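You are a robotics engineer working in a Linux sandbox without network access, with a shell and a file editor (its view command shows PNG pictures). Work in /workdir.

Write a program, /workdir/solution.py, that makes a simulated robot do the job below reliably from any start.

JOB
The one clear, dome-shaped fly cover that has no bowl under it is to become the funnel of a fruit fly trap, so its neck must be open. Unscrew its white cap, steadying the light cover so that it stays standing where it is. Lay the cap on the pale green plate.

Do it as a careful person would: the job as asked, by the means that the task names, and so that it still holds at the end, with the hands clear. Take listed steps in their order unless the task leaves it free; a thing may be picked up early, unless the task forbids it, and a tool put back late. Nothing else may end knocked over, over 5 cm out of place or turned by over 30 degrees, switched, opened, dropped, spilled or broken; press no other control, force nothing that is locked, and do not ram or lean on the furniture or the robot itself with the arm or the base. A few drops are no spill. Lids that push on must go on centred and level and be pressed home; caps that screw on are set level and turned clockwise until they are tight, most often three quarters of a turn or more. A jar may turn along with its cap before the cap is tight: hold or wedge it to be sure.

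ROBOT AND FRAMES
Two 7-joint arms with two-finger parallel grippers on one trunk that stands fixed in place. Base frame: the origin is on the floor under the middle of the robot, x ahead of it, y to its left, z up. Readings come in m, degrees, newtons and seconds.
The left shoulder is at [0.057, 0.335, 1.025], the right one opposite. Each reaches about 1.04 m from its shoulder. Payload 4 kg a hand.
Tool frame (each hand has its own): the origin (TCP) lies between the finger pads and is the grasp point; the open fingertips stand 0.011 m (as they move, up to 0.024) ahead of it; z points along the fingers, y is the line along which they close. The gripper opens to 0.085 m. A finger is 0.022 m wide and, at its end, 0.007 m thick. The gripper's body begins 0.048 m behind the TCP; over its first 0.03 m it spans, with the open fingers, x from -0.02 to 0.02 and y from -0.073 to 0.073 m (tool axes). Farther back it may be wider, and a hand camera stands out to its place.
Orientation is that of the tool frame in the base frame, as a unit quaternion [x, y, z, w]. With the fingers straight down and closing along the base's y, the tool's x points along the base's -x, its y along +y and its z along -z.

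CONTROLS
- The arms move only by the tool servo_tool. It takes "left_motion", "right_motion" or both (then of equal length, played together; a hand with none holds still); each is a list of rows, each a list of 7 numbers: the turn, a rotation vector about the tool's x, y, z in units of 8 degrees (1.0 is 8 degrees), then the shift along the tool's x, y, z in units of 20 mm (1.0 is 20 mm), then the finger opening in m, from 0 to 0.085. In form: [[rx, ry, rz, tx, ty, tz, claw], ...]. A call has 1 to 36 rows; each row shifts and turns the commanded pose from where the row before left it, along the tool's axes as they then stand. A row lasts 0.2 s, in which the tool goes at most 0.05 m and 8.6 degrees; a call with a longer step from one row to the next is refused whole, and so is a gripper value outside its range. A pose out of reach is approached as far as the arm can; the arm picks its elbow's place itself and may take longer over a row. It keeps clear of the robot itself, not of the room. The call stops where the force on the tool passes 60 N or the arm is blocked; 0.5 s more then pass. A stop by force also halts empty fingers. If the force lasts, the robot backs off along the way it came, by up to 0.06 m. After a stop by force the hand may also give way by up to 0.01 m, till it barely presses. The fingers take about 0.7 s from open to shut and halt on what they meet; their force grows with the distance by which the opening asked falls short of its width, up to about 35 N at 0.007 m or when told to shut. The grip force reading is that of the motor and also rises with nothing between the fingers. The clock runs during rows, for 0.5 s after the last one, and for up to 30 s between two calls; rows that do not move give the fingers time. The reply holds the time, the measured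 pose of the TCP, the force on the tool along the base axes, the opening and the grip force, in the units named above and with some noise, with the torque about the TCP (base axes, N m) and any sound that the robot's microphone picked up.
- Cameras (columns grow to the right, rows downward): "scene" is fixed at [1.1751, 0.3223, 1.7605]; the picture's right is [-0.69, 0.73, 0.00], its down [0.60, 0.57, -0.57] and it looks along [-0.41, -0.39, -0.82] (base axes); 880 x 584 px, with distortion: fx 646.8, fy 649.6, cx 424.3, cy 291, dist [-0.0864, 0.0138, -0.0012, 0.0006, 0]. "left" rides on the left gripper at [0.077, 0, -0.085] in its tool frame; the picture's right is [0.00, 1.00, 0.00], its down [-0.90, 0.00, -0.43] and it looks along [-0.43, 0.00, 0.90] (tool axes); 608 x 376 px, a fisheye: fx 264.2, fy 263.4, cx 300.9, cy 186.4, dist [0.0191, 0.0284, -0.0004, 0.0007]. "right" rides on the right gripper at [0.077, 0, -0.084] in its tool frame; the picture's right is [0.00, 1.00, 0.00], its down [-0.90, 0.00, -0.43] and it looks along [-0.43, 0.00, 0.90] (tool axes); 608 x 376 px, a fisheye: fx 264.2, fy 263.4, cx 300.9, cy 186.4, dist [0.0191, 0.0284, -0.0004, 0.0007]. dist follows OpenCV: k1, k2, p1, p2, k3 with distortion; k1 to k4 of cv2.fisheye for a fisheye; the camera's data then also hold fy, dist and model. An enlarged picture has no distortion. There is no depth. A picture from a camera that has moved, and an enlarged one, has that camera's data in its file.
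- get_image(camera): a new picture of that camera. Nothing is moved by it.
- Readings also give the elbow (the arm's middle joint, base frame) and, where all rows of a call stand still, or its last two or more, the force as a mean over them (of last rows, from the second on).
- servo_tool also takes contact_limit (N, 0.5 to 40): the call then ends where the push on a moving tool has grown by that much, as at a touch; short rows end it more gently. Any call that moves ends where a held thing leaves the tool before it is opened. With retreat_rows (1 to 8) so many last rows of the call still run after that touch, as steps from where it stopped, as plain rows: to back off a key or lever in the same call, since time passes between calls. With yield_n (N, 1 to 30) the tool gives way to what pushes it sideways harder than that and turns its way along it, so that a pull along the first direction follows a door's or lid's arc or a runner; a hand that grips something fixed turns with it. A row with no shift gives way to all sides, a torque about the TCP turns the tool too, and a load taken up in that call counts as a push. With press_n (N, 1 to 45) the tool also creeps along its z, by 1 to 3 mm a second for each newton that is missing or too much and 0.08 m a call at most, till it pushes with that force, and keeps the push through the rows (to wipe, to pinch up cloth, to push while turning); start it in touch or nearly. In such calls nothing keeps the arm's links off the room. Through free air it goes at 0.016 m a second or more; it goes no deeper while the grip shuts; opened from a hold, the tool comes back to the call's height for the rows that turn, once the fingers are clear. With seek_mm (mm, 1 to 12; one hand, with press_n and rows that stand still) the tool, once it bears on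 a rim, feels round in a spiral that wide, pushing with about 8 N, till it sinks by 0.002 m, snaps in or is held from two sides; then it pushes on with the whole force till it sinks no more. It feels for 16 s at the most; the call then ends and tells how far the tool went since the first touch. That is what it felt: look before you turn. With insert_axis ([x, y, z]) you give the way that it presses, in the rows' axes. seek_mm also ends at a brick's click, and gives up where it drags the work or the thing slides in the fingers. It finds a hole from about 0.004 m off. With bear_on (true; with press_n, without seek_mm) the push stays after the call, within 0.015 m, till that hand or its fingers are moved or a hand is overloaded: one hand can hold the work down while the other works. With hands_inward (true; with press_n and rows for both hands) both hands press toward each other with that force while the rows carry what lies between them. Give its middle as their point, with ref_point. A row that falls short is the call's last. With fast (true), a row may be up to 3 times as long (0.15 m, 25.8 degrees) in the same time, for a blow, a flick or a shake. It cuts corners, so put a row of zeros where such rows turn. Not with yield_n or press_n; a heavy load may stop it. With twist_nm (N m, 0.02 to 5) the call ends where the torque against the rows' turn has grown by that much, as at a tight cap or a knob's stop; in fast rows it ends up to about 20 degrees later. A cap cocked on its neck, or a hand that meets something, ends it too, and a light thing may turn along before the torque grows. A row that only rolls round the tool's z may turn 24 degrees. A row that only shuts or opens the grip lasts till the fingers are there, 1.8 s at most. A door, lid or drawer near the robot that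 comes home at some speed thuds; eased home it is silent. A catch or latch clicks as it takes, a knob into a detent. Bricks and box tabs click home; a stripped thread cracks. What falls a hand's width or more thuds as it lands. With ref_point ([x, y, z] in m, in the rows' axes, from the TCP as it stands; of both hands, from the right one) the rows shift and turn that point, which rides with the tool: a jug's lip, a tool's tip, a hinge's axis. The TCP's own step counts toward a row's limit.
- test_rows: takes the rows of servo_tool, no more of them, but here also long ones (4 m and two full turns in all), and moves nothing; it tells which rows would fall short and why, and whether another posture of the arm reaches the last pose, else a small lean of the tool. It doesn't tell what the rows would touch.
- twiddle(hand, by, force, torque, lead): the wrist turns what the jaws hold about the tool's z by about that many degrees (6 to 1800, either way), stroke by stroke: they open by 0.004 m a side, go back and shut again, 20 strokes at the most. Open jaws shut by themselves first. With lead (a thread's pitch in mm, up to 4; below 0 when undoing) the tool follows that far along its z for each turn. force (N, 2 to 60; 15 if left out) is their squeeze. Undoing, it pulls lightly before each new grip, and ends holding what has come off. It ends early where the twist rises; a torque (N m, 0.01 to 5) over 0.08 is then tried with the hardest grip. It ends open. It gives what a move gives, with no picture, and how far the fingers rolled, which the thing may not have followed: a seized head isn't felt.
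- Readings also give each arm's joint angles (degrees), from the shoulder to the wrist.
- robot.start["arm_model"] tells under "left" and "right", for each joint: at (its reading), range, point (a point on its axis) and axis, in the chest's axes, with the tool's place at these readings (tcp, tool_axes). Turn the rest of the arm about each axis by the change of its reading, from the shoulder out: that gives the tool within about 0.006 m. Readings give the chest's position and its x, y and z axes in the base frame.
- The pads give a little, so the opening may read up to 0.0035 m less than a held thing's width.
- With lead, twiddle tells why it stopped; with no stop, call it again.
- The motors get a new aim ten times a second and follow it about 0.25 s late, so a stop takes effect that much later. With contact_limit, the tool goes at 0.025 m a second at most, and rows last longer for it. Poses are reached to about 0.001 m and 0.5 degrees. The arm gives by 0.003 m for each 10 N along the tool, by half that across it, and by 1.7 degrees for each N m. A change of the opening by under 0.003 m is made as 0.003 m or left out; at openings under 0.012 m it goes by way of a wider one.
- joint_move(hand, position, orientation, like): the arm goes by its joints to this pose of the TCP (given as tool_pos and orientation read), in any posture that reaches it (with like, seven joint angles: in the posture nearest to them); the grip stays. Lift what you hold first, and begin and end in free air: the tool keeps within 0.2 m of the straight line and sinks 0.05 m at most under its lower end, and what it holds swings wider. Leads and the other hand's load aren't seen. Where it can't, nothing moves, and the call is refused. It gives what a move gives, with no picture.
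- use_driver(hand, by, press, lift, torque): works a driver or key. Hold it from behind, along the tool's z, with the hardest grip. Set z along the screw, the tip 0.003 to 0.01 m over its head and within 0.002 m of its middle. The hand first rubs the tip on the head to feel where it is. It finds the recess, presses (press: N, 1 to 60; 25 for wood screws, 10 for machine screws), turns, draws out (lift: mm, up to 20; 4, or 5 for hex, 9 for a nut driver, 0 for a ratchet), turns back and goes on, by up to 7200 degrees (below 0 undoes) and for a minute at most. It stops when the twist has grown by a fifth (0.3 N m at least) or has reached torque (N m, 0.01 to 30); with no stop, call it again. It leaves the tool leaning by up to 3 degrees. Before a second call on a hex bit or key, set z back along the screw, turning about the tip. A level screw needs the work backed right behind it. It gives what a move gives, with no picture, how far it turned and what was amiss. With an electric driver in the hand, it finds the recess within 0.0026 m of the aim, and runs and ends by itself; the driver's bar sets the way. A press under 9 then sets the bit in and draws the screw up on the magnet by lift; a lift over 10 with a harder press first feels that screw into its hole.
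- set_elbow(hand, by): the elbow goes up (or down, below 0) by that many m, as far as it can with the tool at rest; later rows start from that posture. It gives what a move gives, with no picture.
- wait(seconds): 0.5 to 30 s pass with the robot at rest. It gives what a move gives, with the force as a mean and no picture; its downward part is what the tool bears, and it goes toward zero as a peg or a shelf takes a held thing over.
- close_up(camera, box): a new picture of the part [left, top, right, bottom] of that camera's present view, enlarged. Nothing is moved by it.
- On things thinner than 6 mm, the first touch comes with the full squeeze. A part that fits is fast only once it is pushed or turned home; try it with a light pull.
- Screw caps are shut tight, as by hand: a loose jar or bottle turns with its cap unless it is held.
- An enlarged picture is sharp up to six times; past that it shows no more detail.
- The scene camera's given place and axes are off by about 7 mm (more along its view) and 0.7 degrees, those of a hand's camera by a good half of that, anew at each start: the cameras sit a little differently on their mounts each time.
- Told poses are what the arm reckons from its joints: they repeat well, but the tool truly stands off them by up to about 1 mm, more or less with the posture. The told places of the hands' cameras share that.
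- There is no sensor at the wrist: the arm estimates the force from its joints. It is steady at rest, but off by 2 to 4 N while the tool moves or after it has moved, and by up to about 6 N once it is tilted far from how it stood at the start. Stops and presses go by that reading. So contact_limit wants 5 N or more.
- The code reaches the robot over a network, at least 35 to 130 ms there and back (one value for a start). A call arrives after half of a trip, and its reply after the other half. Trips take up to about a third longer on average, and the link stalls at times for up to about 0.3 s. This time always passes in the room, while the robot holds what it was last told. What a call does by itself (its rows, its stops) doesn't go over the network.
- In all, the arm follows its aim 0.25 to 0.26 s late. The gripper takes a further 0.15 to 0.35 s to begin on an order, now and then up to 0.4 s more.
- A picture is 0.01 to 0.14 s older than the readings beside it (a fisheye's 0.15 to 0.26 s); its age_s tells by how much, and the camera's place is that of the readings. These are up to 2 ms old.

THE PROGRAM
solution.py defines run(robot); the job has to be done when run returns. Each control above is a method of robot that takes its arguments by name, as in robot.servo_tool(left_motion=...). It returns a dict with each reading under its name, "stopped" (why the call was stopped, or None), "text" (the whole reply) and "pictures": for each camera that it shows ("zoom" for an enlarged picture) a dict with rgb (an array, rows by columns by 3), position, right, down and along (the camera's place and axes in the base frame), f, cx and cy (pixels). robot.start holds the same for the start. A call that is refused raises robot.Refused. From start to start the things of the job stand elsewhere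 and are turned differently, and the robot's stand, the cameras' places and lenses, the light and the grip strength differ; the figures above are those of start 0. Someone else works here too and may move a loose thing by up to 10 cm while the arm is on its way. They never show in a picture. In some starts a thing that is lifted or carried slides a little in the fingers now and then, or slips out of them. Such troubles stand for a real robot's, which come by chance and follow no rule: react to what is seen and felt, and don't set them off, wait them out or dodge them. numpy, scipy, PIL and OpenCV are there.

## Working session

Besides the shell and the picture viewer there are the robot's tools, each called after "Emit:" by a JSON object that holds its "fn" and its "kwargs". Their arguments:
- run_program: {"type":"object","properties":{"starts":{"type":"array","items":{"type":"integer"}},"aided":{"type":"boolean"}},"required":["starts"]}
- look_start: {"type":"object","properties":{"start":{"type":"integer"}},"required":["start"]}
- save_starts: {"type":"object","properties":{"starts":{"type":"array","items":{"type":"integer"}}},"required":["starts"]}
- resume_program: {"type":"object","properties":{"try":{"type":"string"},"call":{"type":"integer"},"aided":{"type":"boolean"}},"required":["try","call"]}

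Start 0 reads:
time_s: 0.0
left_tool_pos: [0.4803, 0.2542, 1.0435]
left_orientation: [-0.001, 1.0, 0.0, 0.001]
left_wrist_force: [0.0, 0.0, 0.0]
left_torque: [0.0, 0.0, 0.0]
left_width: 0.0851
left_grasp_force: 0.2
left_joint angles: [-31.1, 30.4, -66.9, 85.5, 28.0, 82.5, 143.4]
left_elbow: [0.233, 0.445, 1.391]
right_tool_pos: [0.4223, -0.1821, 1.0961]
right_orientation: [-0.001, 1.0, 0.0, 0.0]
right_wrist_force: [0.0, 0.0, 0.0]
right_torque: [0.0, 0.0, 0.0]
right_width: 0.0851
right_grasp_force: 0.1
right_joint angles: [-24.1, 22.2, -67.8, 83.8, 20.5, 87.5, 137.1]
right_elbow: [0.197, -0.401, 1.4171]
chest position: [-0.0001, -0.0, 1.0249]
chest axes: [[1.0, 0.0004, 0.0], [-0.0004, 1.0, 0.0], [0.0, 0.0, 1.0]]
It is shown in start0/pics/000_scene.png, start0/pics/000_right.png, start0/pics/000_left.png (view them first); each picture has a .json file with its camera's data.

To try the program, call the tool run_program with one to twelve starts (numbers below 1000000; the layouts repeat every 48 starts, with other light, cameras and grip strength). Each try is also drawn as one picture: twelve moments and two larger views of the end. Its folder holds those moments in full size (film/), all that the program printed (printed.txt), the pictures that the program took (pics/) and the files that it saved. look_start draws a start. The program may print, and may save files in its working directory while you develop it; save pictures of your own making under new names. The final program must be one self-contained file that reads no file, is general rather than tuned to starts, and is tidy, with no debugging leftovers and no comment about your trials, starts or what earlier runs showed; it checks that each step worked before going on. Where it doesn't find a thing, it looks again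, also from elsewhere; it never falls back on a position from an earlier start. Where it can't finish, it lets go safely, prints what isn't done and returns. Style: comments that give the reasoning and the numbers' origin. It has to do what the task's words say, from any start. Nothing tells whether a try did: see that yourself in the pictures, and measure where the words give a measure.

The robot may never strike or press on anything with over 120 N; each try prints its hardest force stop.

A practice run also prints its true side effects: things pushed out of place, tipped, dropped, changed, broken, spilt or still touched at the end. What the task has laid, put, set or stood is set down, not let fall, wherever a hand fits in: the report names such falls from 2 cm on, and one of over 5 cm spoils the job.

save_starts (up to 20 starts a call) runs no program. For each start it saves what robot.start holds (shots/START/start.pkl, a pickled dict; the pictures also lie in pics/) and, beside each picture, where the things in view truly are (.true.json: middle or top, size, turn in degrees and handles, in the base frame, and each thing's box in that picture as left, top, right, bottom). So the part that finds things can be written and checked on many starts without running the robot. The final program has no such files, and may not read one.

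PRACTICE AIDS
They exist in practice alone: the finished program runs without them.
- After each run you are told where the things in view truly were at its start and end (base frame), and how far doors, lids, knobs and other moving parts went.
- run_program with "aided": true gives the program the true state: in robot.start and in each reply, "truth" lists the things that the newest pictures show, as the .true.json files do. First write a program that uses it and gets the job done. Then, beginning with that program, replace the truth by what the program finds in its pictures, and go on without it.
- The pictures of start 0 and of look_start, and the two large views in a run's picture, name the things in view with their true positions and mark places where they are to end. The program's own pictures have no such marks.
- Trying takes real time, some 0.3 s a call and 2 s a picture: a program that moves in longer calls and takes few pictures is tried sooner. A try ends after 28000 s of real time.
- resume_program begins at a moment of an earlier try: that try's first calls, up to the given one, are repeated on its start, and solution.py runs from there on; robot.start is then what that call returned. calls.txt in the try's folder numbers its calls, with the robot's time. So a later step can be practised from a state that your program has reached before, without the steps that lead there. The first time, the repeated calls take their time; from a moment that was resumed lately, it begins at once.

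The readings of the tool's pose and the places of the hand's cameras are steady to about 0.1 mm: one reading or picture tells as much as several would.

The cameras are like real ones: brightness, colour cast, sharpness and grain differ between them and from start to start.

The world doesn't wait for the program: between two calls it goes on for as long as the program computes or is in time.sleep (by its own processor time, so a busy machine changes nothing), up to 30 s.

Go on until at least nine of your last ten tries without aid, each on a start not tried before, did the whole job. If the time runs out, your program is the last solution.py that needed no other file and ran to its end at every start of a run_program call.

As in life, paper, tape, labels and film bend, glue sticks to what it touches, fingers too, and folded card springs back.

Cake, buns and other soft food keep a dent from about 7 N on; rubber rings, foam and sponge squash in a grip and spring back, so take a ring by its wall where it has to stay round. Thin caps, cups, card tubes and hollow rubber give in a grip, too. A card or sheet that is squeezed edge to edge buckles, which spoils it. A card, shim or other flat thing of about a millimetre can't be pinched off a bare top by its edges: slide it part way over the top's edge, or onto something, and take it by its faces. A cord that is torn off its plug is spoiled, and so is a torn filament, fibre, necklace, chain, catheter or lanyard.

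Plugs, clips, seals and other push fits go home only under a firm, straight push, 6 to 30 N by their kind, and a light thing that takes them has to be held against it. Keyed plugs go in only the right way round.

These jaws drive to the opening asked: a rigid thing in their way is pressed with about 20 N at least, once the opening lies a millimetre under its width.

```bash
cd /workdir; ls -laR . | head -50; cat start0/pics/*.json; nproc; free -g; python3 -c "import cv2, numpy, scipy; print(cv2.__version__, numpy.__version__, scipy.__version__)"; pip list 2>/dev/null
```

```text
.:
total 16
drwxr-xr-x  4 agent agent 4096 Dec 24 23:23 .
drwxr-xr-x 22 root  root  4096 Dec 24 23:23 ..
drwxr-xr-x  2 agent agent 4096 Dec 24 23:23 pics
drwxr-xr-x  3 agent agent 4096 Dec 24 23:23 start0

./pics:
total 8
drwxr-xr-x 2 agent agent 4096 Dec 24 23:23 .
drwxr-xr-x 4 agent agent 4096 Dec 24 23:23 ..

./start0:
total 12
drwxr-xr-x 3 agent agent 4096 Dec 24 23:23 .
drwxr-xr-x 4 agent agent 4096 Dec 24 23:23 ..
drwxr-xr-x 2 agent agent 4096 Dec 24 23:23 pics

./start0/pics:
total 1244
drwxr-xr-x 2 agent agent   4096 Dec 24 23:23 .
drwxr-xr-x 3 agent agent   4096 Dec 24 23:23 ..
-rw-r--r-- 1 agent agent    267 Jan  1  1970 000_left.json
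-rw-r--r-- 1 agent agent 295790 Jan  1  1970 000_left.png
-rw-r--r-- 1 agent agent    269 Jan  1  1970 000_right.json
-rw-r--r-- 1 agent agent 292928 Jan  1  1970 000_right.png
-rw-r--r-- 1 agent agent    277 Jan  1  1970 000_scene.json
-rw-r--r-- 1 agent agent 659313 Jan  1  1970 000_scene.png
{"position": [0.4033, 0.2542, 1.1292], "right": [-0.0014, 1.0, -0.0], "down": [0.9018, 0.0013, 0.432], "along": [0.432, 0.0006, -0.9018], "f": 264.2, "cx": 300.9, "cy": 186.4, "fy": 263.4, "dist": [0.0191, 0.0284, -0.0004, 0.0007], "model": "fisheye", "age_s": 0.213}{"position": [0.345, -0.1826, 1.1795], "right": [-0.0017, 1.0, 0.0011], "down": [0.902, 0.0011, 0.4317], "along": [0.4317, 0.0017, -0.902], "f": 264.2, "cx": 300.9, "cy": 186.4, "fy": 263.4, "dist": [0.0191, 0.0284, -0.0004, 0.0007], "model": "fisheye", "age_s": 0.185}{"position": [1.1751, 0.3223, 1.7605], "right": [-0.6871, 0.7266, 0.0], "down": [0.5977, 0.5652, -0.5685], "along": [-0.4131, -0.3906, -0.8227], "f": 646.8, "cx": 424.3, "cy": 291.0, "fy": 649.6, "dist": [-0.0864, 0.0138, -0.0012, 0.0006, 0], "model": "radial", "age_s": 0.052}2
               total        used        free      shared  buff/cache   available
Mem:               3           0           3           0           0           3
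Swap:              0           0           0
4.12.0 2.3.5 1.16.1
```

View /workdir/start0/pics/000_scene.png

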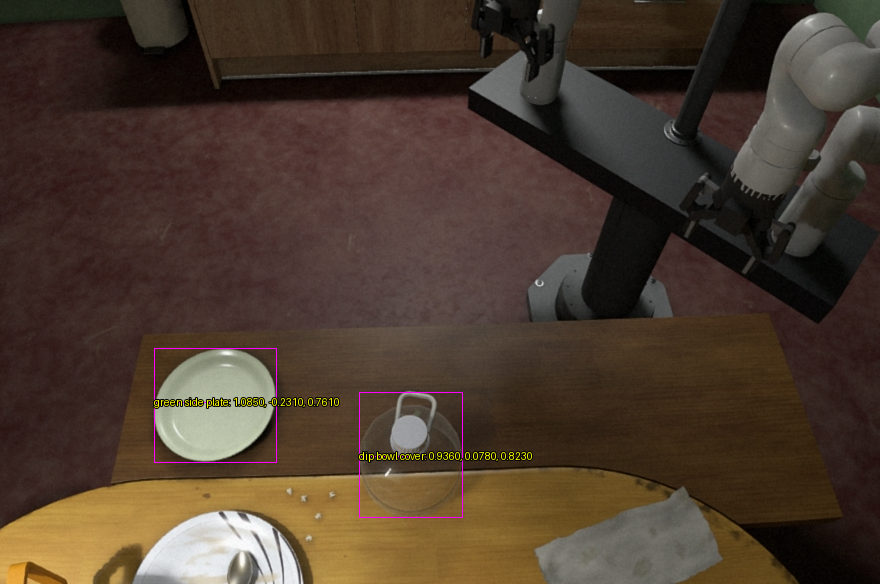

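View /workdir/start0/pics/000_right.png

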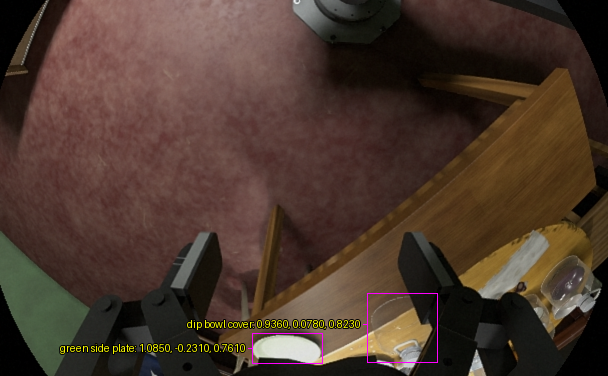

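View /workdir/start0/pics/000_left.png

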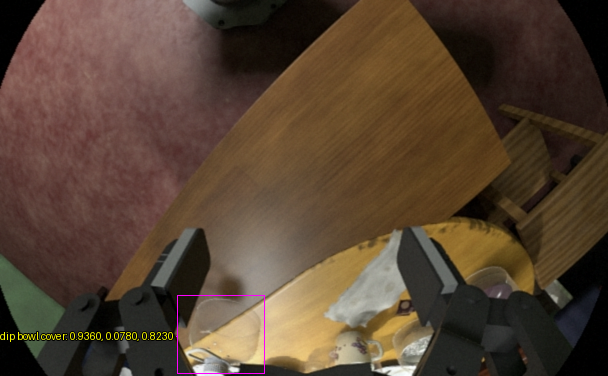

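Emit:
{"fn": "save_starts", "kwargs": {"starts": [0,1,2,3,4,5,6,7,8,9,10,11,12,13,14,15,16,17,18,19]}}

```text
shots/0: start.pkl, pics/000_scene.true.json, pics/000_right.true.json, pics/000_left.true.json
shots/1: start.pkl, pics/000_scene.true.json, pics/000_right.true.json, pics/000_left.true.json
shots/2: start.pkl, pics/000_scene.true.json, pics/000_right.true.json, pics/000_left.true.json
shots/3: start.pkl, pics/000_scene.true.json, pics/000_right.true.json, pics/000_left.true.json
shots/4: start.pkl, pics/000_scene.true.json, pics/000_right.true.json, pics/000_left.true.json
shots/5: start.pkl, pics/000_scene.true.json, pics/000_right.true.json, pics/000_left.true.json
shots/6: start.pkl, pics/000_scene.true.json, pics/000_right.true.json, pics/000_left.true.json
shots/7: start.pkl, pics/000_scene.true.json, pics/000_right.true.json, pics/000_left.true.json
shots/8: start.pkl, pics/000_scene.true.json, pics/000_right.true.json, pics/000_left.true.json
shots/9: start.pkl, pics/000_scene.true.json, pics/000_right.true.json, pics/000_left.true.json
shots/10: start.pkl, pics/000_scene.true.json, pics/000_right.true.json, pics/000_left.true.json
shots/11: start.pkl, pics/000_scene.true.json, pics/000_right.true.json, pics/000_left.true.json
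shots/12: start.pkl, pics/000_scene.true.json, pics/000_right.true.json, pics/000_left.true.json
shots/13: start.pkl, pics/000_scene.true.json, pics/000_right.true.json, pics/000_left.true.json
shots/14: start.pkl, pics/000_scene.true.json, pics/000_right.true.json, pics/000_left.true.json
shots/15: start.pkl, pics/000_scene.true.json, pics/000_right.true.json, pics/000_left.true.json
shots/16: start.pkl, pics/000_scene.true.json, pics/000_right.true.json, pics/000_left.true.json
shots/17: start.pkl, pics/000_scene.true.json, pics/000_right.true.json, pics/000_left.true.json
shots/18: start.pkl, pics/000_scene.true.json, pics/000_right.true.json, pics/000_left.true.json
shots/19: start.pkl, pics/000_scene.true.json, pics/000_right.true.json, pics/000_left.true.json
```

```bash
cd /workdir; ls -R shots/0; for f in shots/0/pics/*.true.json; do echo $f; cat $f; echo; done; python3 -c "
import pickle
s=pickle.load(open('shots/0/start.pkl','rb'))
for k,v in s.items():
    if k=='pictures':
        for c,p in v.items(): print(c,{a:(b if a!='rgb' else b.shape) for a,b in p.items()})
    else: print(k,repr(v))
"
```

```text
shots/0:
pics
start.pkl

shots/0/pics:
000_left.json
000_left.png
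000_left.true.json
000_right.json
000_right.png
000_right.true.json
000_scene.json
000_scene.png
000_scene.true.json
shots/0/pics/000_left.true.json
{"time_s": 0.0, "things": [{"name": "dip bowl cover", "centre": [0.936, 0.078, 0.823], "size": [0.156, 0.152, 0.147], "yaw": -148.0, "tilt": 0, "foot_top_z": [0.75, 0.897], "handles": [[0.879, 0.042, 0.876]], "box": [177, 295, 264, 373]}, {"name": "green side plate", "centre": [1.085, -0.231, 0.761], "size": [0.202, 0.202, 0.022], "yaw": -113.0, "tilt": 0, "foot_top_z": [0.75, 0.772]}]}
shots/0/pics/000_right.true.json
{"time_s": 0.0, "things": [{"name": "dip bowl cover", "centre": [0.936, 0.078, 0.823], "size": [0.156, 0.152, 0.147], "yaw": -148.0, "tilt": 0, "foot_top_z": [0.75, 0.897], "handles": [[0.879, 0.042, 0.876]], "box": [367, 293, 437, 362]}, {"name": "green side plate", "centre": [1.085, -0.231, 0.761], "size": [0.202, 0.202, 0.022], "yaw": -113.0, "tilt": 0, "foot_top_z": [0.75, 0.772], "box": [252, 333, 322, 363]}]}
shots/0/pics/000_scene.true.json
{"time_s": 0.0, "things": [{"name": "dip bowl cover", "centre": [0.936, 0.078, 0.823], "size": [0.156, 0.152, 0.147], "yaw": -148.0, "tilt": 0, "foot_top_z": [0.75, 0.897], "handles": [[0.879, 0.042, 0.876]], "box": [359, 392, 462, 517]}, {"name": "green side plate", "centre": [1.085, -0.231, 0.761], "size": [0.202, 0.202, 0.022], "yaw": -113.0, "tilt": 0, "foot_top_z": [0.75, 0.772], "box": [154, 348, 276, 462]}]}
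stopped None
text 'time_s: 0.0\nleft_tool_pos: [0.4803, 0.2542, 1.0435]\nleft_orientation: [-0.001, 1.0, 0.0, 0.001]\nleft_wrist_force: [0.0, 0.0, 0.0]\nleft_torque: [0.0, 0.0, 0.0]\nleft_width: 0.0851\nleft_grasp_force: 0.2\nleft_joint angles: [-31.1, 30.4, -66.9, 85.5, 28.0, 82.5, 143.4]\nleft_elbow: [0.233, 0.445, 1.391]\nright_tool_pos: [0.4223, -0.1821, 1.0961]\nright_orientation: [-0.001, 1.0, 0.0, 0.0]\nright_wrist_force: [0.0, 0.0, 0.0]\nright_torque: [0.0, 0.0, 0.0]\nright_width: 0.0851\nright_grasp_force: 0.1\nright_joint angles: [-24.1, 22.2, -67.8, 83.8, 20.5, 87.5, 137.1]\nright_elbow: [0.197, -0.401, 1.4171]\nchest position: [-0.0001, -0.0, 1.0249]\nchest axes: [[1.0, 0.0004, 0.0], [-0.0004, 1.0, 0.0], [0.0, 0.0, 1.0]]'
time_s 0.0
left_tool_pos [0.4803, 0.2542, 1.0435]
left_orientation [-0.001, 1.0, 0.0, 0.001]
left_wrist_force [0.0, 0.0, 0.0]
left_torque [0.0, 0.0, 0.0]
left_width 0.0851
left_grasp_force 0.2
left_joint angles [-31.1, 30.4, -66.9, 85.5, 28.0, 82.5, 143.4]
left_elbow [0.233, 0.445, 1.391]
right_tool_pos [0.4223, -0.1821, 1.0961]
right_orientation [-0.001, 1.0, 0.0, 0.0]
right_wrist_force [0.0, 0.0, 0.0]
right_torque [0.0, 0.0, 0.0]
right_width 0.0851
right_grasp_force 0.1
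right_joint angles [-24.1, 22.2, -67.8, 83.8, 20.5, 87.5, 137.1]
right_elbow [0.197, -0.401, 1.4171]
chest position [-0.0001, -0.0, 1.0249]
chest axes [[1.0, 0.0004, 0.0], [-0.0004, 1.0, 0.0], [0.0, 0.0, 1.0]]
scene {'position': array([1.1751, 0.3223, 1.7605]), 'right': array([-0.6871,  0.7266,  0.    ]), 'down': array([ 0.5977,  0.5652, -0.5685]), 'along': array([-0.4131, -0.3906, -0.8227]), 'f': 646.8, 'cx': 424.3, 'cy': 291.0, 'fy': 649.6, 'dist': array([-0.0864,  0.0138, -0.0012,  0.0006,  0.    ]), 'model': 'radial', 'age_s': 0.052, 'rgb': (584, 880, 3)}
right {'position': array([ 0.345 , -0.1826,  1.1795]), 'right': array([-0.0017,  1.    ,  0.0011]), 'down': array([0.902 , 0.0011, 0.4317]), 'along': array([ 0.4317,  0.0017, -0.902 ]), 'f': 264.2, 'cx': 300.9, 'cy': 186.4, 'fy': 263.4, 'dist': array([ 0.0191,  0.0284, -0.0004,  0.0007]), 'model': 'fisheye', 'age_s': 0.185, 'rgb': (376, 608, 3)}
left {'position': array([0.4033, 0.2542, 1.1292]), 'right': array([-0.0014,  1.    , -0.    ]), 'down': array([0.9018, 0.0013, 0.432 ]), 'along': array([ 4.320e-01,  6.000e-04, -9.018e-01]), 'f': 264.2, 'cx': 300.9, 'cy': 186.4, 'fy': 263.4, 'dist': array([ 0.0191,  0.0284, -0.0004,  0.0007]), 'model': 'fisheye', 'age_s': 0.213, 'rgb': (376, 608, 3)}
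arm_model {'left': {'at': [-31.05, 30.36, -66.89, 85.51, 27.98, 82.46, 143.36], 'range': [[-175.0, 175.0], [-126.0, 126.0], [-175.0, 175.0], [2.0, 145.0], [-175.0, 175.0], [-117.0, 117.0], [-175.0, 175.0]], 'point': [[0.06, 0.33, -0.1284], [0.0572, 0.3346, 0.0], [0.145, 0.3949, 0.1815], [0.2331, 0.445, 0.366], [0.396, 0.3171, 0.3419], [0.4802, 0.2543, 0.3281], [0.4803, 0.2541, 0.1606]], 'axis': [[0.0, 0.0, -1.0], [-0.5158, 0.8567, 0.0], [0.433, 0.2607, 0.8629], [0.4775, 0.7456, -0.4648], [0.7961, -0.591, -0.1302], [0.5961, 0.8029, 0.0004], [0.0011, -0.0003, -1.0]], 'slides': [False, False, False, False, False, False, False], 'tcp': [0.4804, 0.2541, 0.0186], 'tool_axes': [[-1.0, -0.0009, -0.0011], [-0.0009, 1.0, -0.0003], [0.0011, -0.0003, -1.0]]}, 'right': {'at': [-24.13, 22.22, -67.8, 83.79, 20.51, 87.53, 137.11], 'range': [[-175.0, 175.0], [-126.0, 126.0], [-175.0, 175.0], [2.0, 145.0], [-175.0, 175.0], [-117.0, 117.0], [-175.0, 175.0]], 'point': [[0.06, -0.33, -0.1284], [0.0578, -0.3349, 0.0], [0.1278, -0.3733, 0.1948], [0.1964, -0.4013, 0.3917], [0.3448, -0.255, 0.3853], [0.4221, -0.1827, 0.3808], [0.4221, -0.1824, 0.2134]], 'axis': [[0.0, 0.0, 1.0], [0.4089, 0.9126, 0.0], [-0.3451, 0.1546, -0.9257], [-0.6277, 0.6952, 0.3501], [-0.731, -0.6811, 0.0419], [-0.6817, 0.7316, 0.0], [-0.0008, -0.0008, 1.0]], 'slides': [False, False, False, False, False, False, False], 'tcp': [0.4222, -0.1823, 0.0713], 'tool_axes': [[-1.0, -0.0015, -0.0008], [-0.0015, 1.0, 0.0008], [0.0008, 0.0008, -1.0]]}}
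```

Emit:
{"fn": "save_starts", "kwargs": {"starts": [20,21,22,23,24,25,26,27,28,29,30,31]}}

```text
shots/20: start.pkl, pics/000_scene.true.json, pics/000_right.true.json, pics/000_left.true.json
shots/21: start.pkl, pics/000_scene.true.json, pics/000_right.true.json, pics/000_left.true.json
shots/22: start.pkl, pics/000_scene.true.json, pics/000_right.true.json, pics/000_left.true.json
shots/23: start.pkl, pics/000_scene.true.json, pics/000_right.true.json, pics/000_left.true.json
shots/24: start.pkl, pics/000_scene.true.json, pics/000_right.true.json, pics/000_left.true.json
shots/25: start.pkl, pics/000_scene.true.json, pics/000_right.true.json, pics/000_left.true.json
shots/26: start.pkl, pics/000_scene.true.json, pics/000_right.true.json, pics/000_left.true.json
shots/27: start.pkl, pics/000_scene.true.json, pics/000_right.true.json, pics/000_left.true.json
shots/28: start.pkl, pics/000_scene.true.json, pics/000_right.true.json, pics/000_left.true.json
shots/29: start.pkl, pics/000_scene.true.json, pics/000_right.true.json, pics/000_left.true.json
shots/30: start.pkl, pics/000_scene.true.json, pics/000_right.true.json, pics/000_left.true.json
shots/31: start.pkl, pics/000_scene.true.json, pics/000_right.true.json, pics/000_left.true.json
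```

```bash
cd /workdir; mkdir -p dev; cat > dev/summ.py <<'E'
import json,glob,pickle,numpy as np,cv2,os
S=sorted(int(d) for d in os.listdir('shots'))
for s in S:
    st=pickle.load(open(f'shots/{s}/start.pkl','rb'))
    th={}
    for c in ('left','right','scene'):
        for t in json.load(open(f'shots/{s}/pics/000_{c}.true.json'))['things']: th[t['name']]=t
    print(s,'cam',st['pictures']['scene']['position'],st['left_tool_pos'],st['right_tool_pos'],st['chest position'])
    for n,t in th.items(): print('    ',n,t['centre'],t['size'],t['yaw'],t['foot_top_z'],t.get('handles'),t.get('box'))
for k in range(0,len(S),6):
    ims=[]
    for s in S[k:k+6]:
        st=pickle.load(open(f'shots/{s}/start.pkl','rb'))
        im=cv2.resize(st['pictures']['scene']['rgb'][:,:,::-1],(880,584)).copy()
        cv2.putText(im,str(s),(10,30),0,1,(0,255,255),2); ims.append(im)
    while len(ims)<6: ims.append(ims[0]*0)
    cv2.imwrite(f'dev/m{k//6}.jpg',np.vstack([np.hstack(ims[i:i+2]) for i in (0,2,4)]))
E
python3 dev/summ.py
```

```text
0 cam [1.1751 0.3223 1.7605] [0.4803, 0.2542, 1.0435] [0.4223, -0.1821, 1.0961] [-0.0001, -0.0, 1.0249]
     dip bowl cover [0.936, 0.078, 0.823] [0.156, 0.152, 0.147] -148.0 [0.75, 0.897] [[0.879, 0.042, 0.876]] [359, 392, 462, 517]
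     green side plate [1.085, -0.231, 0.761] [0.202, 0.202, 0.022] -113.0 [0.75, 0.772] None [154, 348, 276, 462]
1 cam [ 1.4528 -0.2389  1.7312] [0.5185, 0.1618, 1.0292] [0.4901, -0.2352, 1.0378] [0.0, -0.0001, 1.0247]
     dip bowl cover [0.96, -0.116, 0.823] [0.156, 0.152, 0.147] 37.0 [0.75, 0.897] [[1.014, -0.076, 0.876]] [386, 271, 458, 350]
     green side plate [1.179, -0.306, 0.761] [0.202, 0.202, 0.022] -141.0 [0.75, 0.772] None [302, 381, 406, 484]
2 cam [ 1.2293 -0.5411  1.7594] [0.438, 0.1404, 1.1125] [0.4175, -0.1925, 1.0798] [-0.0, -0.0001, 1.0248]
     dip bowl cover [0.869, -0.097, 0.823] [0.156, 0.152, 0.147] 145.0 [0.75, 0.897] [[0.813, -0.058, 0.876]] [434, 256, 503, 341]
     green side plate [1.107, -0.28, 0.761] [0.202, 0.202, 0.022] -116.0 [0.75, 0.772] None [433, 389, 533, 488]
3 cam [ 1.615  -0.0308  1.536 ] [0.4714, 0.2703, 1.0966] [0.4407, -0.1304, 1.1151] [-0.0, 0.0, 1.0248]
     dip bowl cover [0.771, 0.125, 0.823] [0.156, 0.152, 0.147] -86.0 [0.75, 0.897] [[0.776, 0.058, 0.876]] [448, 223, 519, 297]
     green side plate [1.112, -0.193, 0.761] [0.202, 0.202, 0.022] 5.0 [0.75, 0.772] None [271, 353, 383, 449]
     dip bowl cover cap [0.771, 0.125, 0.892] [0.05, 0.05, 0.017] -86.0 [0.883, 0.9] None [475, 214, 499, 235]
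4 cam [ 1.6688 -0.0278  1.4315] [0.4335, 0.1525, 1.0672] [0.4279, -0.1676, 1.076] [0.0001, 0.0, 1.025]
     dip bowl cover [0.793, -0.039, 0.823] [0.156, 0.152, 0.147] 17.0 [0.75, 0.897] [[0.858, -0.018, 0.876]] [489, 255, 584, 349]
     green side plate [1.132, -0.434, 0.761] [0.202, 0.202, 0.022] -50.0 [0.75, 0.772] None [161, 363, 305, 470]
     dip bowl cover cap [0.793, -0.039, 0.892] [0.05, 0.05, 0.017] 17.0 [0.883, 0.9] None [526, 237, 559, 263]
5 cam [1.3612 0.0085 1.7631] [0.4266, 0.1709, 1.109] [0.4425, -0.1218, 1.0465] [-0.0002, -0.0, 1.0249]
     dip bowl cover [0.79, 0.052, 0.823] [0.156, 0.152, 0.147] -109.0 [0.75, 0.897] [[0.768, -0.012, 0.876]] [460, 252, 536, 337]
     green side plate [1.088, -0.314, 0.761] [0.202, 0.202, 0.022] 8.0 [0.75, 0.772] None [239, 356, 343, 457]
     dip bowl cover cap [0.79, 0.052, 0.892] [0.05, 0.05, 0.017] -109.0 [0.883, 0.9] None [490, 257, 517, 284]
6 cam [1.3769 0.2116 1.64  ] [0.4237, 0.1796, 1.1358] [0.4954, -0.2244, 1.0643] [0.0, 0.0, 1.0248]
     dip bowl cover [0.855, -0.044, 0.823] [0.156, 0.152, 0.147] -37.0 [0.75, 0.897] [[0.91, -0.085, 0.876]] [394, 312, 497, 422]
     green side plate [1.093, -0.323, 0.761] [0.202, 0.202, 0.022] 130.0 [0.75, 0.772] None [143, 356, 277, 473]
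     dip bowl cover cap [0.855, -0.044, 0.892] [0.05, 0.05, 0.017] -37.0 [0.883, 0.9] None [430, 306, 465, 341]
7 cam [1.3824 0.191  1.5383] [0.4524, 0.0834, 1.1208] [0.4672, -0.278, 1.0697] [0.0001, 0.0001, 1.0247]
     dip bowl cover [0.847, -0.113, 0.823] [0.156, 0.152, 0.147] 161.0 [0.75, 0.897] [[0.783, -0.09, 0.876]] [375, 306, 481, 435]
     green side plate [1.018, -0.302, 0.761] [0.202, 0.202, 0.022] 67.0 [0.75, 0.772] None [189, 360, 328, 474]
     dip bowl cover cap [0.847, -0.113, 0.892] [0.05, 0.05, 0.017] 161.0 [0.883, 0.9] None [409, 313, 446, 347]
8 cam [ 1.25   -0.408   1.7664] [0.4725, 0.2689, 1.0698] [0.4464, -0.1088, 1.0814] [0.0003, 0.0002, 1.0245]
     dip bowl cover [0.81, 0.117, 0.823] [0.156, 0.152, 0.147] 166.0 [0.75, 0.897] [[0.744, 0.133, 0.876]] [457, 209, 521, 289]
     green side plate [1.077, -0.241, 0.761] [0.202, 0.202, 0.022] 84.0 [0.75, 0.772] None [392, 382, 488, 478]
     dip bowl cover cap [0.81, 0.117, 0.892] [0.05, 0.05, 0.017] 166.0 [0.883, 0.9] None [483, 219, 505, 240]
9 cam [1.2359 0.2655 1.7578] [0.4265, 0.3366, 1.1129] [0.451, -0.0888, 1.0878] [-0.0001, 0.0002, 1.0246]
     dip bowl cover [0.727, 0.18, 0.823] [0.156, 0.152, 0.147] -120.0 [0.75, 0.897] [[0.693, 0.121, 0.876]] [470, 294, 563, 405]
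     green side plate [1.06, -0.216, 0.761] [0.202, 0.202, 0.022] -38.0 [0.75, 0.772] None [163, 373, 283, 488]
     dip bowl cover cap [0.727, 0.18, 0.892] [0.05, 0.05, 0.017] -120.0 [0.883, 0.9] None [507, 309, 540, 341]
10 cam [ 1.509  -0.5306  1.5086] [0.4241, 0.178, 1.1232] [0.519, -0.301, 1.042] [-0.0001, -0.0, 1.0247]
     dip bowl cover [0.699, -0.032, 0.823] [0.156, 0.152, 0.147] 139.0 [0.75, 0.897] [[0.647, 0.013, 0.876]] [440, 206, 507, 285]
     green side plate [1.078, -0.299, 0.761] [0.202, 0.202, 0.022] -73.0 [0.75, 0.772] None [381, 375, 497, 475]
     dip bowl cover cap [0.699, -0.032, 0.892] [0.05, 0.05, 0.017] 139.0 [0.883, 0.9] None [466, 209, 488, 227]
11 cam [1.2115 0.5972 1.8857] [0.4718, 0.2699, 1.0335] [0.3736, -0.0443, 1.1267] [0.0001, -0.0, 1.025]
     dip bowl cover [0.715, 0.154, 0.823] [0.156, 0.152, 0.147] -58.0 [0.75, 0.897] [[0.751, 0.096, 0.876]] [425, 377, 518, 481]
     green side plate [0.897, -0.158, 0.761] [0.202, 0.202, 0.022] -61.0 [0.75, 0.772] None [227, 333, 337, 424]
     dip bowl cover cap [0.715, 0.154, 0.892] [0.05, 0.05, 0.017] -58.0 [0.883, 0.9] None [458, 378, 491, 411]
12 cam [ 0.7607 -0.5797  1.7084] [0.4159, 0.1965, 1.1255] [0.5246, -0.1443, 1.0319] [0.0001, 0.0001, 1.0247]
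     dip bowl cover [0.822, 0.074, 0.823] [0.156, 0.152, 0.147] 88.0 [0.75, 0.897] [[0.825, 0.142, 0.876]] [401, 254, 505, 386]
     green side plate [1.01, -0.129, 0.761] [0.202, 0.202, 0.022] -66.0 [0.75, 0.772] None [524, 387, 670, 522]
     dip bowl cover cap [0.822, 0.074, 0.892] [0.05, 0.05, 0.017] 88.0 [0.883, 0.9] None [436, 269, 472, 304]
13 cam [ 1.2308 -0.76    2.0228] [0.4932, 0.2287, 1.0353] [0.4992, -0.2135, 1.0399] [-0.0, -0.0, 1.0248]
     dip bowl cover [0.745, 0.002, 0.823] [0.156, 0.152, 0.147] -71.0 [0.75, 0.897] [[0.767, -0.063, 0.876]] [402, 231, 477, 310]
     green side plate [1.053, -0.252, 0.761] [0.202, 0.202, 0.022] 171.0 [0.75, 0.772] None [446, 395, 557, 499]
     dip bowl cover cap [0.745, 0.002, 0.892] [0.05, 0.05, 0.017] -71.0 [0.883, 0.9] None [427, 225, 452, 251]
14 cam [ 1.6262 -0.1255  1.5289] [0.5178, 0.1659, 1.0306] [0.4125, -0.2031, 1.1104] [-0.0, 0.0, 1.0246]
     dip bowl cover [0.96, -0.117, 0.823] [0.156, 0.152, 0.147] 16.0 [0.75, 0.897] [[1.025, -0.098, 0.876]] [395, 286, 475, 370]
     green side plate [1.158, -0.337, 0.761] [0.202, 0.202, 0.022] -143.0 [0.75, 0.772] None [248, 369, 365, 471]
15 cam [ 1.2487 -0.7579  1.4803] [0.5135, 0.1777, 1.0458] [0.4287, -0.1666, 1.0883] [-0.0001, 0.0, 1.0249]
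     dip bowl cover [0.872, 0.012, 0.823] [0.156, 0.152, 0.147] -141.0 [0.75, 0.897] [[0.819, -0.03, 0.876]] [440, 247, 534, 347]
     green side plate [1.075, -0.213, 0.761] [0.202, 0.202, 0.022] -126.0 [0.75, 0.772] None [462, 393, 612, 515]
     dip bowl cover cap [0.872, 0.012, 0.892] [0.05, 0.05, 0.017] -141.0 [0.883, 0.9] None [475, 234, 507, 261]
16 cam [0.1981 0.526  1.4842] [0.4166, 0.1955, 1.1333] [0.4117, -0.2048, 1.1209] [0.0002, 0.0001, 1.025]
     dip bowl cover [0.928, -0.033, 0.823] [0.156, 0.152, 0.147] -139.0 [0.75, 0.897] [[0.877, -0.078, 0.876]] [189, 321, 298, 436]
     green side plate [1.101, -0.289, 0.761] [0.202, 0.202, 0.022] 60.0 [0.75, 0.772] None [229, 262, 336, 320]
17 cam [0.6657 0.7125 1.4104] [0.4368, 0.1407, 1.1305] [0.4278, -0.1684, 1.1175] [-0.0, -0.0001, 1.025]
     dip bowl cover [0.96, -0.013, 0.823] [0.156, 0.152, 0.147] -92.0 [0.75, 0.897] [[0.958, -0.081, 0.876]] [155, 344, 284, 500]
     green side plate [1.053, -0.293, 0.761] [0.202, 0.202, 0.022] 84.0 [0.75, 0.772] None [154, 297, 281, 362]
18 cam [ 1.1396 -0.4972  1.6961] [0.4906, 0.452, 1.0852] [0.4485, -0.1006, 1.0514] [0.0001, 0.0, 1.0248]
     dip bowl cover [0.758, 0.204, 0.823] [0.156, 0.152, 0.147] 78.0 [0.75, 0.897] [[0.772, 0.27, 0.876]] [444, 216, 511, 297]
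     green side plate [1.034, -0.165, 0.761] [0.202, 0.202, 0.022] 59.0 [0.75, 0.772] None [433, 403, 541, 508]
     dip bowl cover cap [0.758, 0.204, 0.892] [0.05, 0.05, 0.017] 78.0 [0.883, 0.9] None [470, 221, 494, 242]
19 cam [0.7002 0.6573 1.5987] [0.4559, 0.296, 1.0295] [0.4321, -0.1572, 1.059] [-0.0, 0.0, 1.0247]
     dip bowl cover [0.799, 0.065, 0.823] [0.156, 0.152, 0.147] -65.0 [0.75, 0.897] [[0.828, 0.004, 0.876]] [295, 305, 414, 455]
     green side plate [1.015, -0.239, 0.761] [0.202, 0.202, 0.022] 24.0 [0.75, 0.772] None [181, 204, 303, 287]
     dip bowl cover cap [0.799, 0.065, 0.892] [0.05, 0.05, 0.017] -65.0 [0.883, 0.9] None [329, 320, 371, 359]
20 cam [1.198  0.3116 1.6153] [0.4823, 0.2499, 1.0782] [0.4065, -0.2152, 1.1331] [-0.0002, -0.0002, 1.0248]
     dip bowl cover [0.798, -0.007, 0.823] [0.156, 0.152, 0.147] 83.0 [0.75, 0.897] [[0.807, 0.06, 0.876]] [354, 361, 456, 474]
     green side plate [0.95, -0.227, 0.761] [0.202, 0.202, 0.022] -154.0 [0.75, 0.772] None [173, 367, 302, 478]
     dip bowl cover cap [0.798, -0.007, 0.892] [0.05, 0.05, 0.017] 83.0 [0.883, 0.9] None [386, 359, 422, 394]
21 cam [1.2204 0.5267 1.5087] [0.4318, 0.1576, 1.1221] [0.5079, -0.1932, 1.0332] [-0.0001, 0.0001, 1.0247]
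     dip bowl cover [0.839, -0.045, 0.823] [0.156, 0.152, 0.147] 166.0 [0.75, 0.897] [[0.773, -0.028, 0.876]] [363, 337, 465, 456]
     green side plate [1.048, -0.311, 0.761] [0.202, 0.202, 0.022] -178.0 [0.75, 0.772] None [162, 325, 283, 409]
     dip bowl cover cap [0.839, -0.045, 0.892] [0.05, 0.05, 0.017] 166.0 [0.883, 0.9] None [396, 334, 431, 366]
22 cam [ 1.0808 -0.8418  1.5981] [0.4501, 0.0933, 1.0552] [0.4624, -0.2853, 1.0991] [-0.0002, 0.0002, 1.0248]
     dip bowl cover [0.828, -0.121, 0.823] [0.156, 0.152, 0.147] -175.0 [0.75, 0.897] [[0.76, -0.126, 0.876]] [397, 264, 492, 375]
     green side plate [1.032, -0.305, 0.761] [0.202, 0.202, 0.022] -172.0 [0.75, 0.772] None [460, 402, 604, 526]
     dip bowl cover cap [0.828, -0.121, 0.892] [0.05, 0.05, 0.017] -175.0 [0.883, 0.9] None [430, 262, 462, 292]
23 cam [0.8814 0.6061 1.7195] [0.3911, 0.2417, 1.1222] [0.3739, -0.0426, 1.0298] [0.0002, 0.0, 1.0248]
     dip bowl cover [0.711, 0.148, 0.823] [0.156, 0.152, 0.147] 7.0 [0.75, 0.897] [[0.779, 0.156, 0.876]] [415, 354, 514, 462]
     green side plate [1.107, -0.211, 0.761] [0.202, 0.202, 0.022] 20.0 [0.75, 0.772] None [154, 247, 262, 333]
     dip bowl cover cap [0.711, 0.148, 0.892] [0.05, 0.05, 0.017] 7.0 [0.883, 0.9] None [450, 356, 485, 392]
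24 cam [1.172  0.6785 1.4403] [0.4995, 0.2145, 1.05] [0.4501, -0.0937, 1.0307] [0.0001, 0.0001, 1.0249]
     dip bowl cover [0.732, 0.075, 0.823] [0.156, 0.152, 0.147] -73.0 [0.75, 0.897] [[0.752, 0.01, 0.876]] [473, 350, 580, 479]
     green side plate [1.143, -0.302, 0.761] [0.202, 0.202, 0.022] 72.0 [0.75, 0.772] None [156, 332, 272, 402]
     dip bowl cover cap [0.732, 0.075, 0.892] [0.05, 0.05, 0.017] -73.0 [0.883, 0.9] None [514, 354, 551, 384]
25 cam [1.142  0.5804 1.4874] [0.4925, 0.2286, 1.0331] [0.4411, -0.1299, 1.0468] [-0.0001, -0.0001, 1.0248]
     dip bowl cover [0.765, 0.051, 0.823] [0.156, 0.152, 0.147] -72.0 [0.75, 0.897] [[0.786, -0.013, 0.876]] [405, 354, 520, 497]
     green side plate [1.031, -0.24, 0.761] [0.202, 0.202, 0.022] 117.0 [0.75, 0.772] None [143, 341, 277, 436]
     dip bowl cover cap [0.765, 0.051, 0.892] [0.05, 0.05, 0.017] -72.0 [0.883, 0.9] None [445, 359, 484, 395]
26 cam [ 1.6184 -0.0062  1.4509] [0.4393, 0.1356, 1.0695] [0.3869, -0.2488, 1.1156] [0.0001, -0.0, 1.0246]
     dip bowl cover [0.936, -0.094, 0.823] [0.156, 0.152, 0.147] 62.0 [0.75, 0.897] [[0.967, -0.034, 0.876]] [423, 310, 516, 407]
     green side plate [1.115, -0.366, 0.761] [0.202, 0.202, 0.022] 127.0 [0.75, 0.772] None [213, 367, 343, 468]
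27 cam [ 1.2018 -0.1855  1.6942] [0.4156, 0.1967, 1.0834] [0.4441, -0.1195, 1.0434] [0.0001, -0.0004, 1.0248]
     dip bowl cover [0.687, 0.034, 0.823] [0.156, 0.152, 0.147] 96.0 [0.75, 0.897] [[0.679, 0.101, 0.876]] [415, 237, 491, 322]
     green side plate [0.921, -0.167, 0.761] [0.202, 0.202, 0.022] 25.0 [0.75, 0.772] None [335, 365, 444, 472]
     dip bowl cover cap [0.687, 0.034, 0.892] [0.05, 0.05, 0.017] 96.0 [0.883, 0.9] None [442, 239, 468, 265]
28 cam [ 0.8565 -0.8235  1.4578] [0.4855, 0.2451, 1.0531] [0.5212, -0.1535, 1.0354] [-0.0001, 0.0, 1.0248]
     dip bowl cover [0.744, 0.095, 0.823] [0.156, 0.152, 0.147] 100.0 [0.75, 0.897] [[0.732, 0.162, 0.876]] [328, 264, 430, 390]
     green side plate [1.037, -0.157, 0.761] [0.202, 0.202, 0.022] -48.0 [0.75, 0.772] None [510, 419, 672, 540]
     dip bowl cover cap [0.744, 0.095, 0.892] [0.05, 0.05, 0.017] 100.0 [0.883, 0.9] None [360, 267, 395, 295]
29 cam [ 1.5242 -0.0459  1.5358] [0.4761, 0.2622, 1.0753] [0.4526, -0.0813, 1.0371] [-0.0002, -0.0001, 1.0247]
     dip bowl cover [0.684, 0.127, 0.823] [0.156, 0.152, 0.147] -21.0 [0.75, 0.897] [[0.747, 0.102, 0.876]] [434, 211, 507, 285]
     green side plate [1.059, -0.177, 0.761] [0.202, 0.202, 0.022] 147.0 [0.75, 0.772] None [264, 363, 384, 469]
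     dip bowl cover cap [0.684, 0.127, 0.892] [0.05, 0.05, 0.017] -21.0 [0.883, 0.9] None [461, 199, 486, 220]
30 cam [ 1.1816 -0.6808  1.4405] [0.4051, 0.2169, 1.1213] [0.4286, -0.1668, 1.1138] [-0.0, -0.0002, 1.0247]
     dip bowl cover [0.976, 0.113, 0.823] [0.156, 0.152, 0.147] -61.0 [0.75, 0.897] [[1.009, 0.054, 0.876]] [533, 291, 630, 385]
     green side plate [1.028, -0.157, 0.761] [0.202, 0.202, 0.022] 39.0 [0.75, 0.772] None [470, 409, 617, 528]
31 cam [1.3045 0.4236 1.5799] [0.4311, 0.1588, 1.0888] [0.4362, -0.1461, 1.075] [-0.0001, 0.0001, 1.0248]
     dip bowl cover [0.798, 0.007, 0.823] [0.156, 0.152, 0.147] 6.0 [0.75, 0.897] [[0.865, 0.015, 0.876]] [430, 342, 533, 452]
     green side plate [1.075, -0.29, 0.761] [0.202, 0.202, 0.022] 177.0 [0.75, 0.772] None [159, 341, 288, 442]
     dip bowl cover cap [0.798, 0.007, 0.892] [0.05, 0.05, 0.017] 6.0 [0.883, 0.9] None [467, 332, 504, 365]
```

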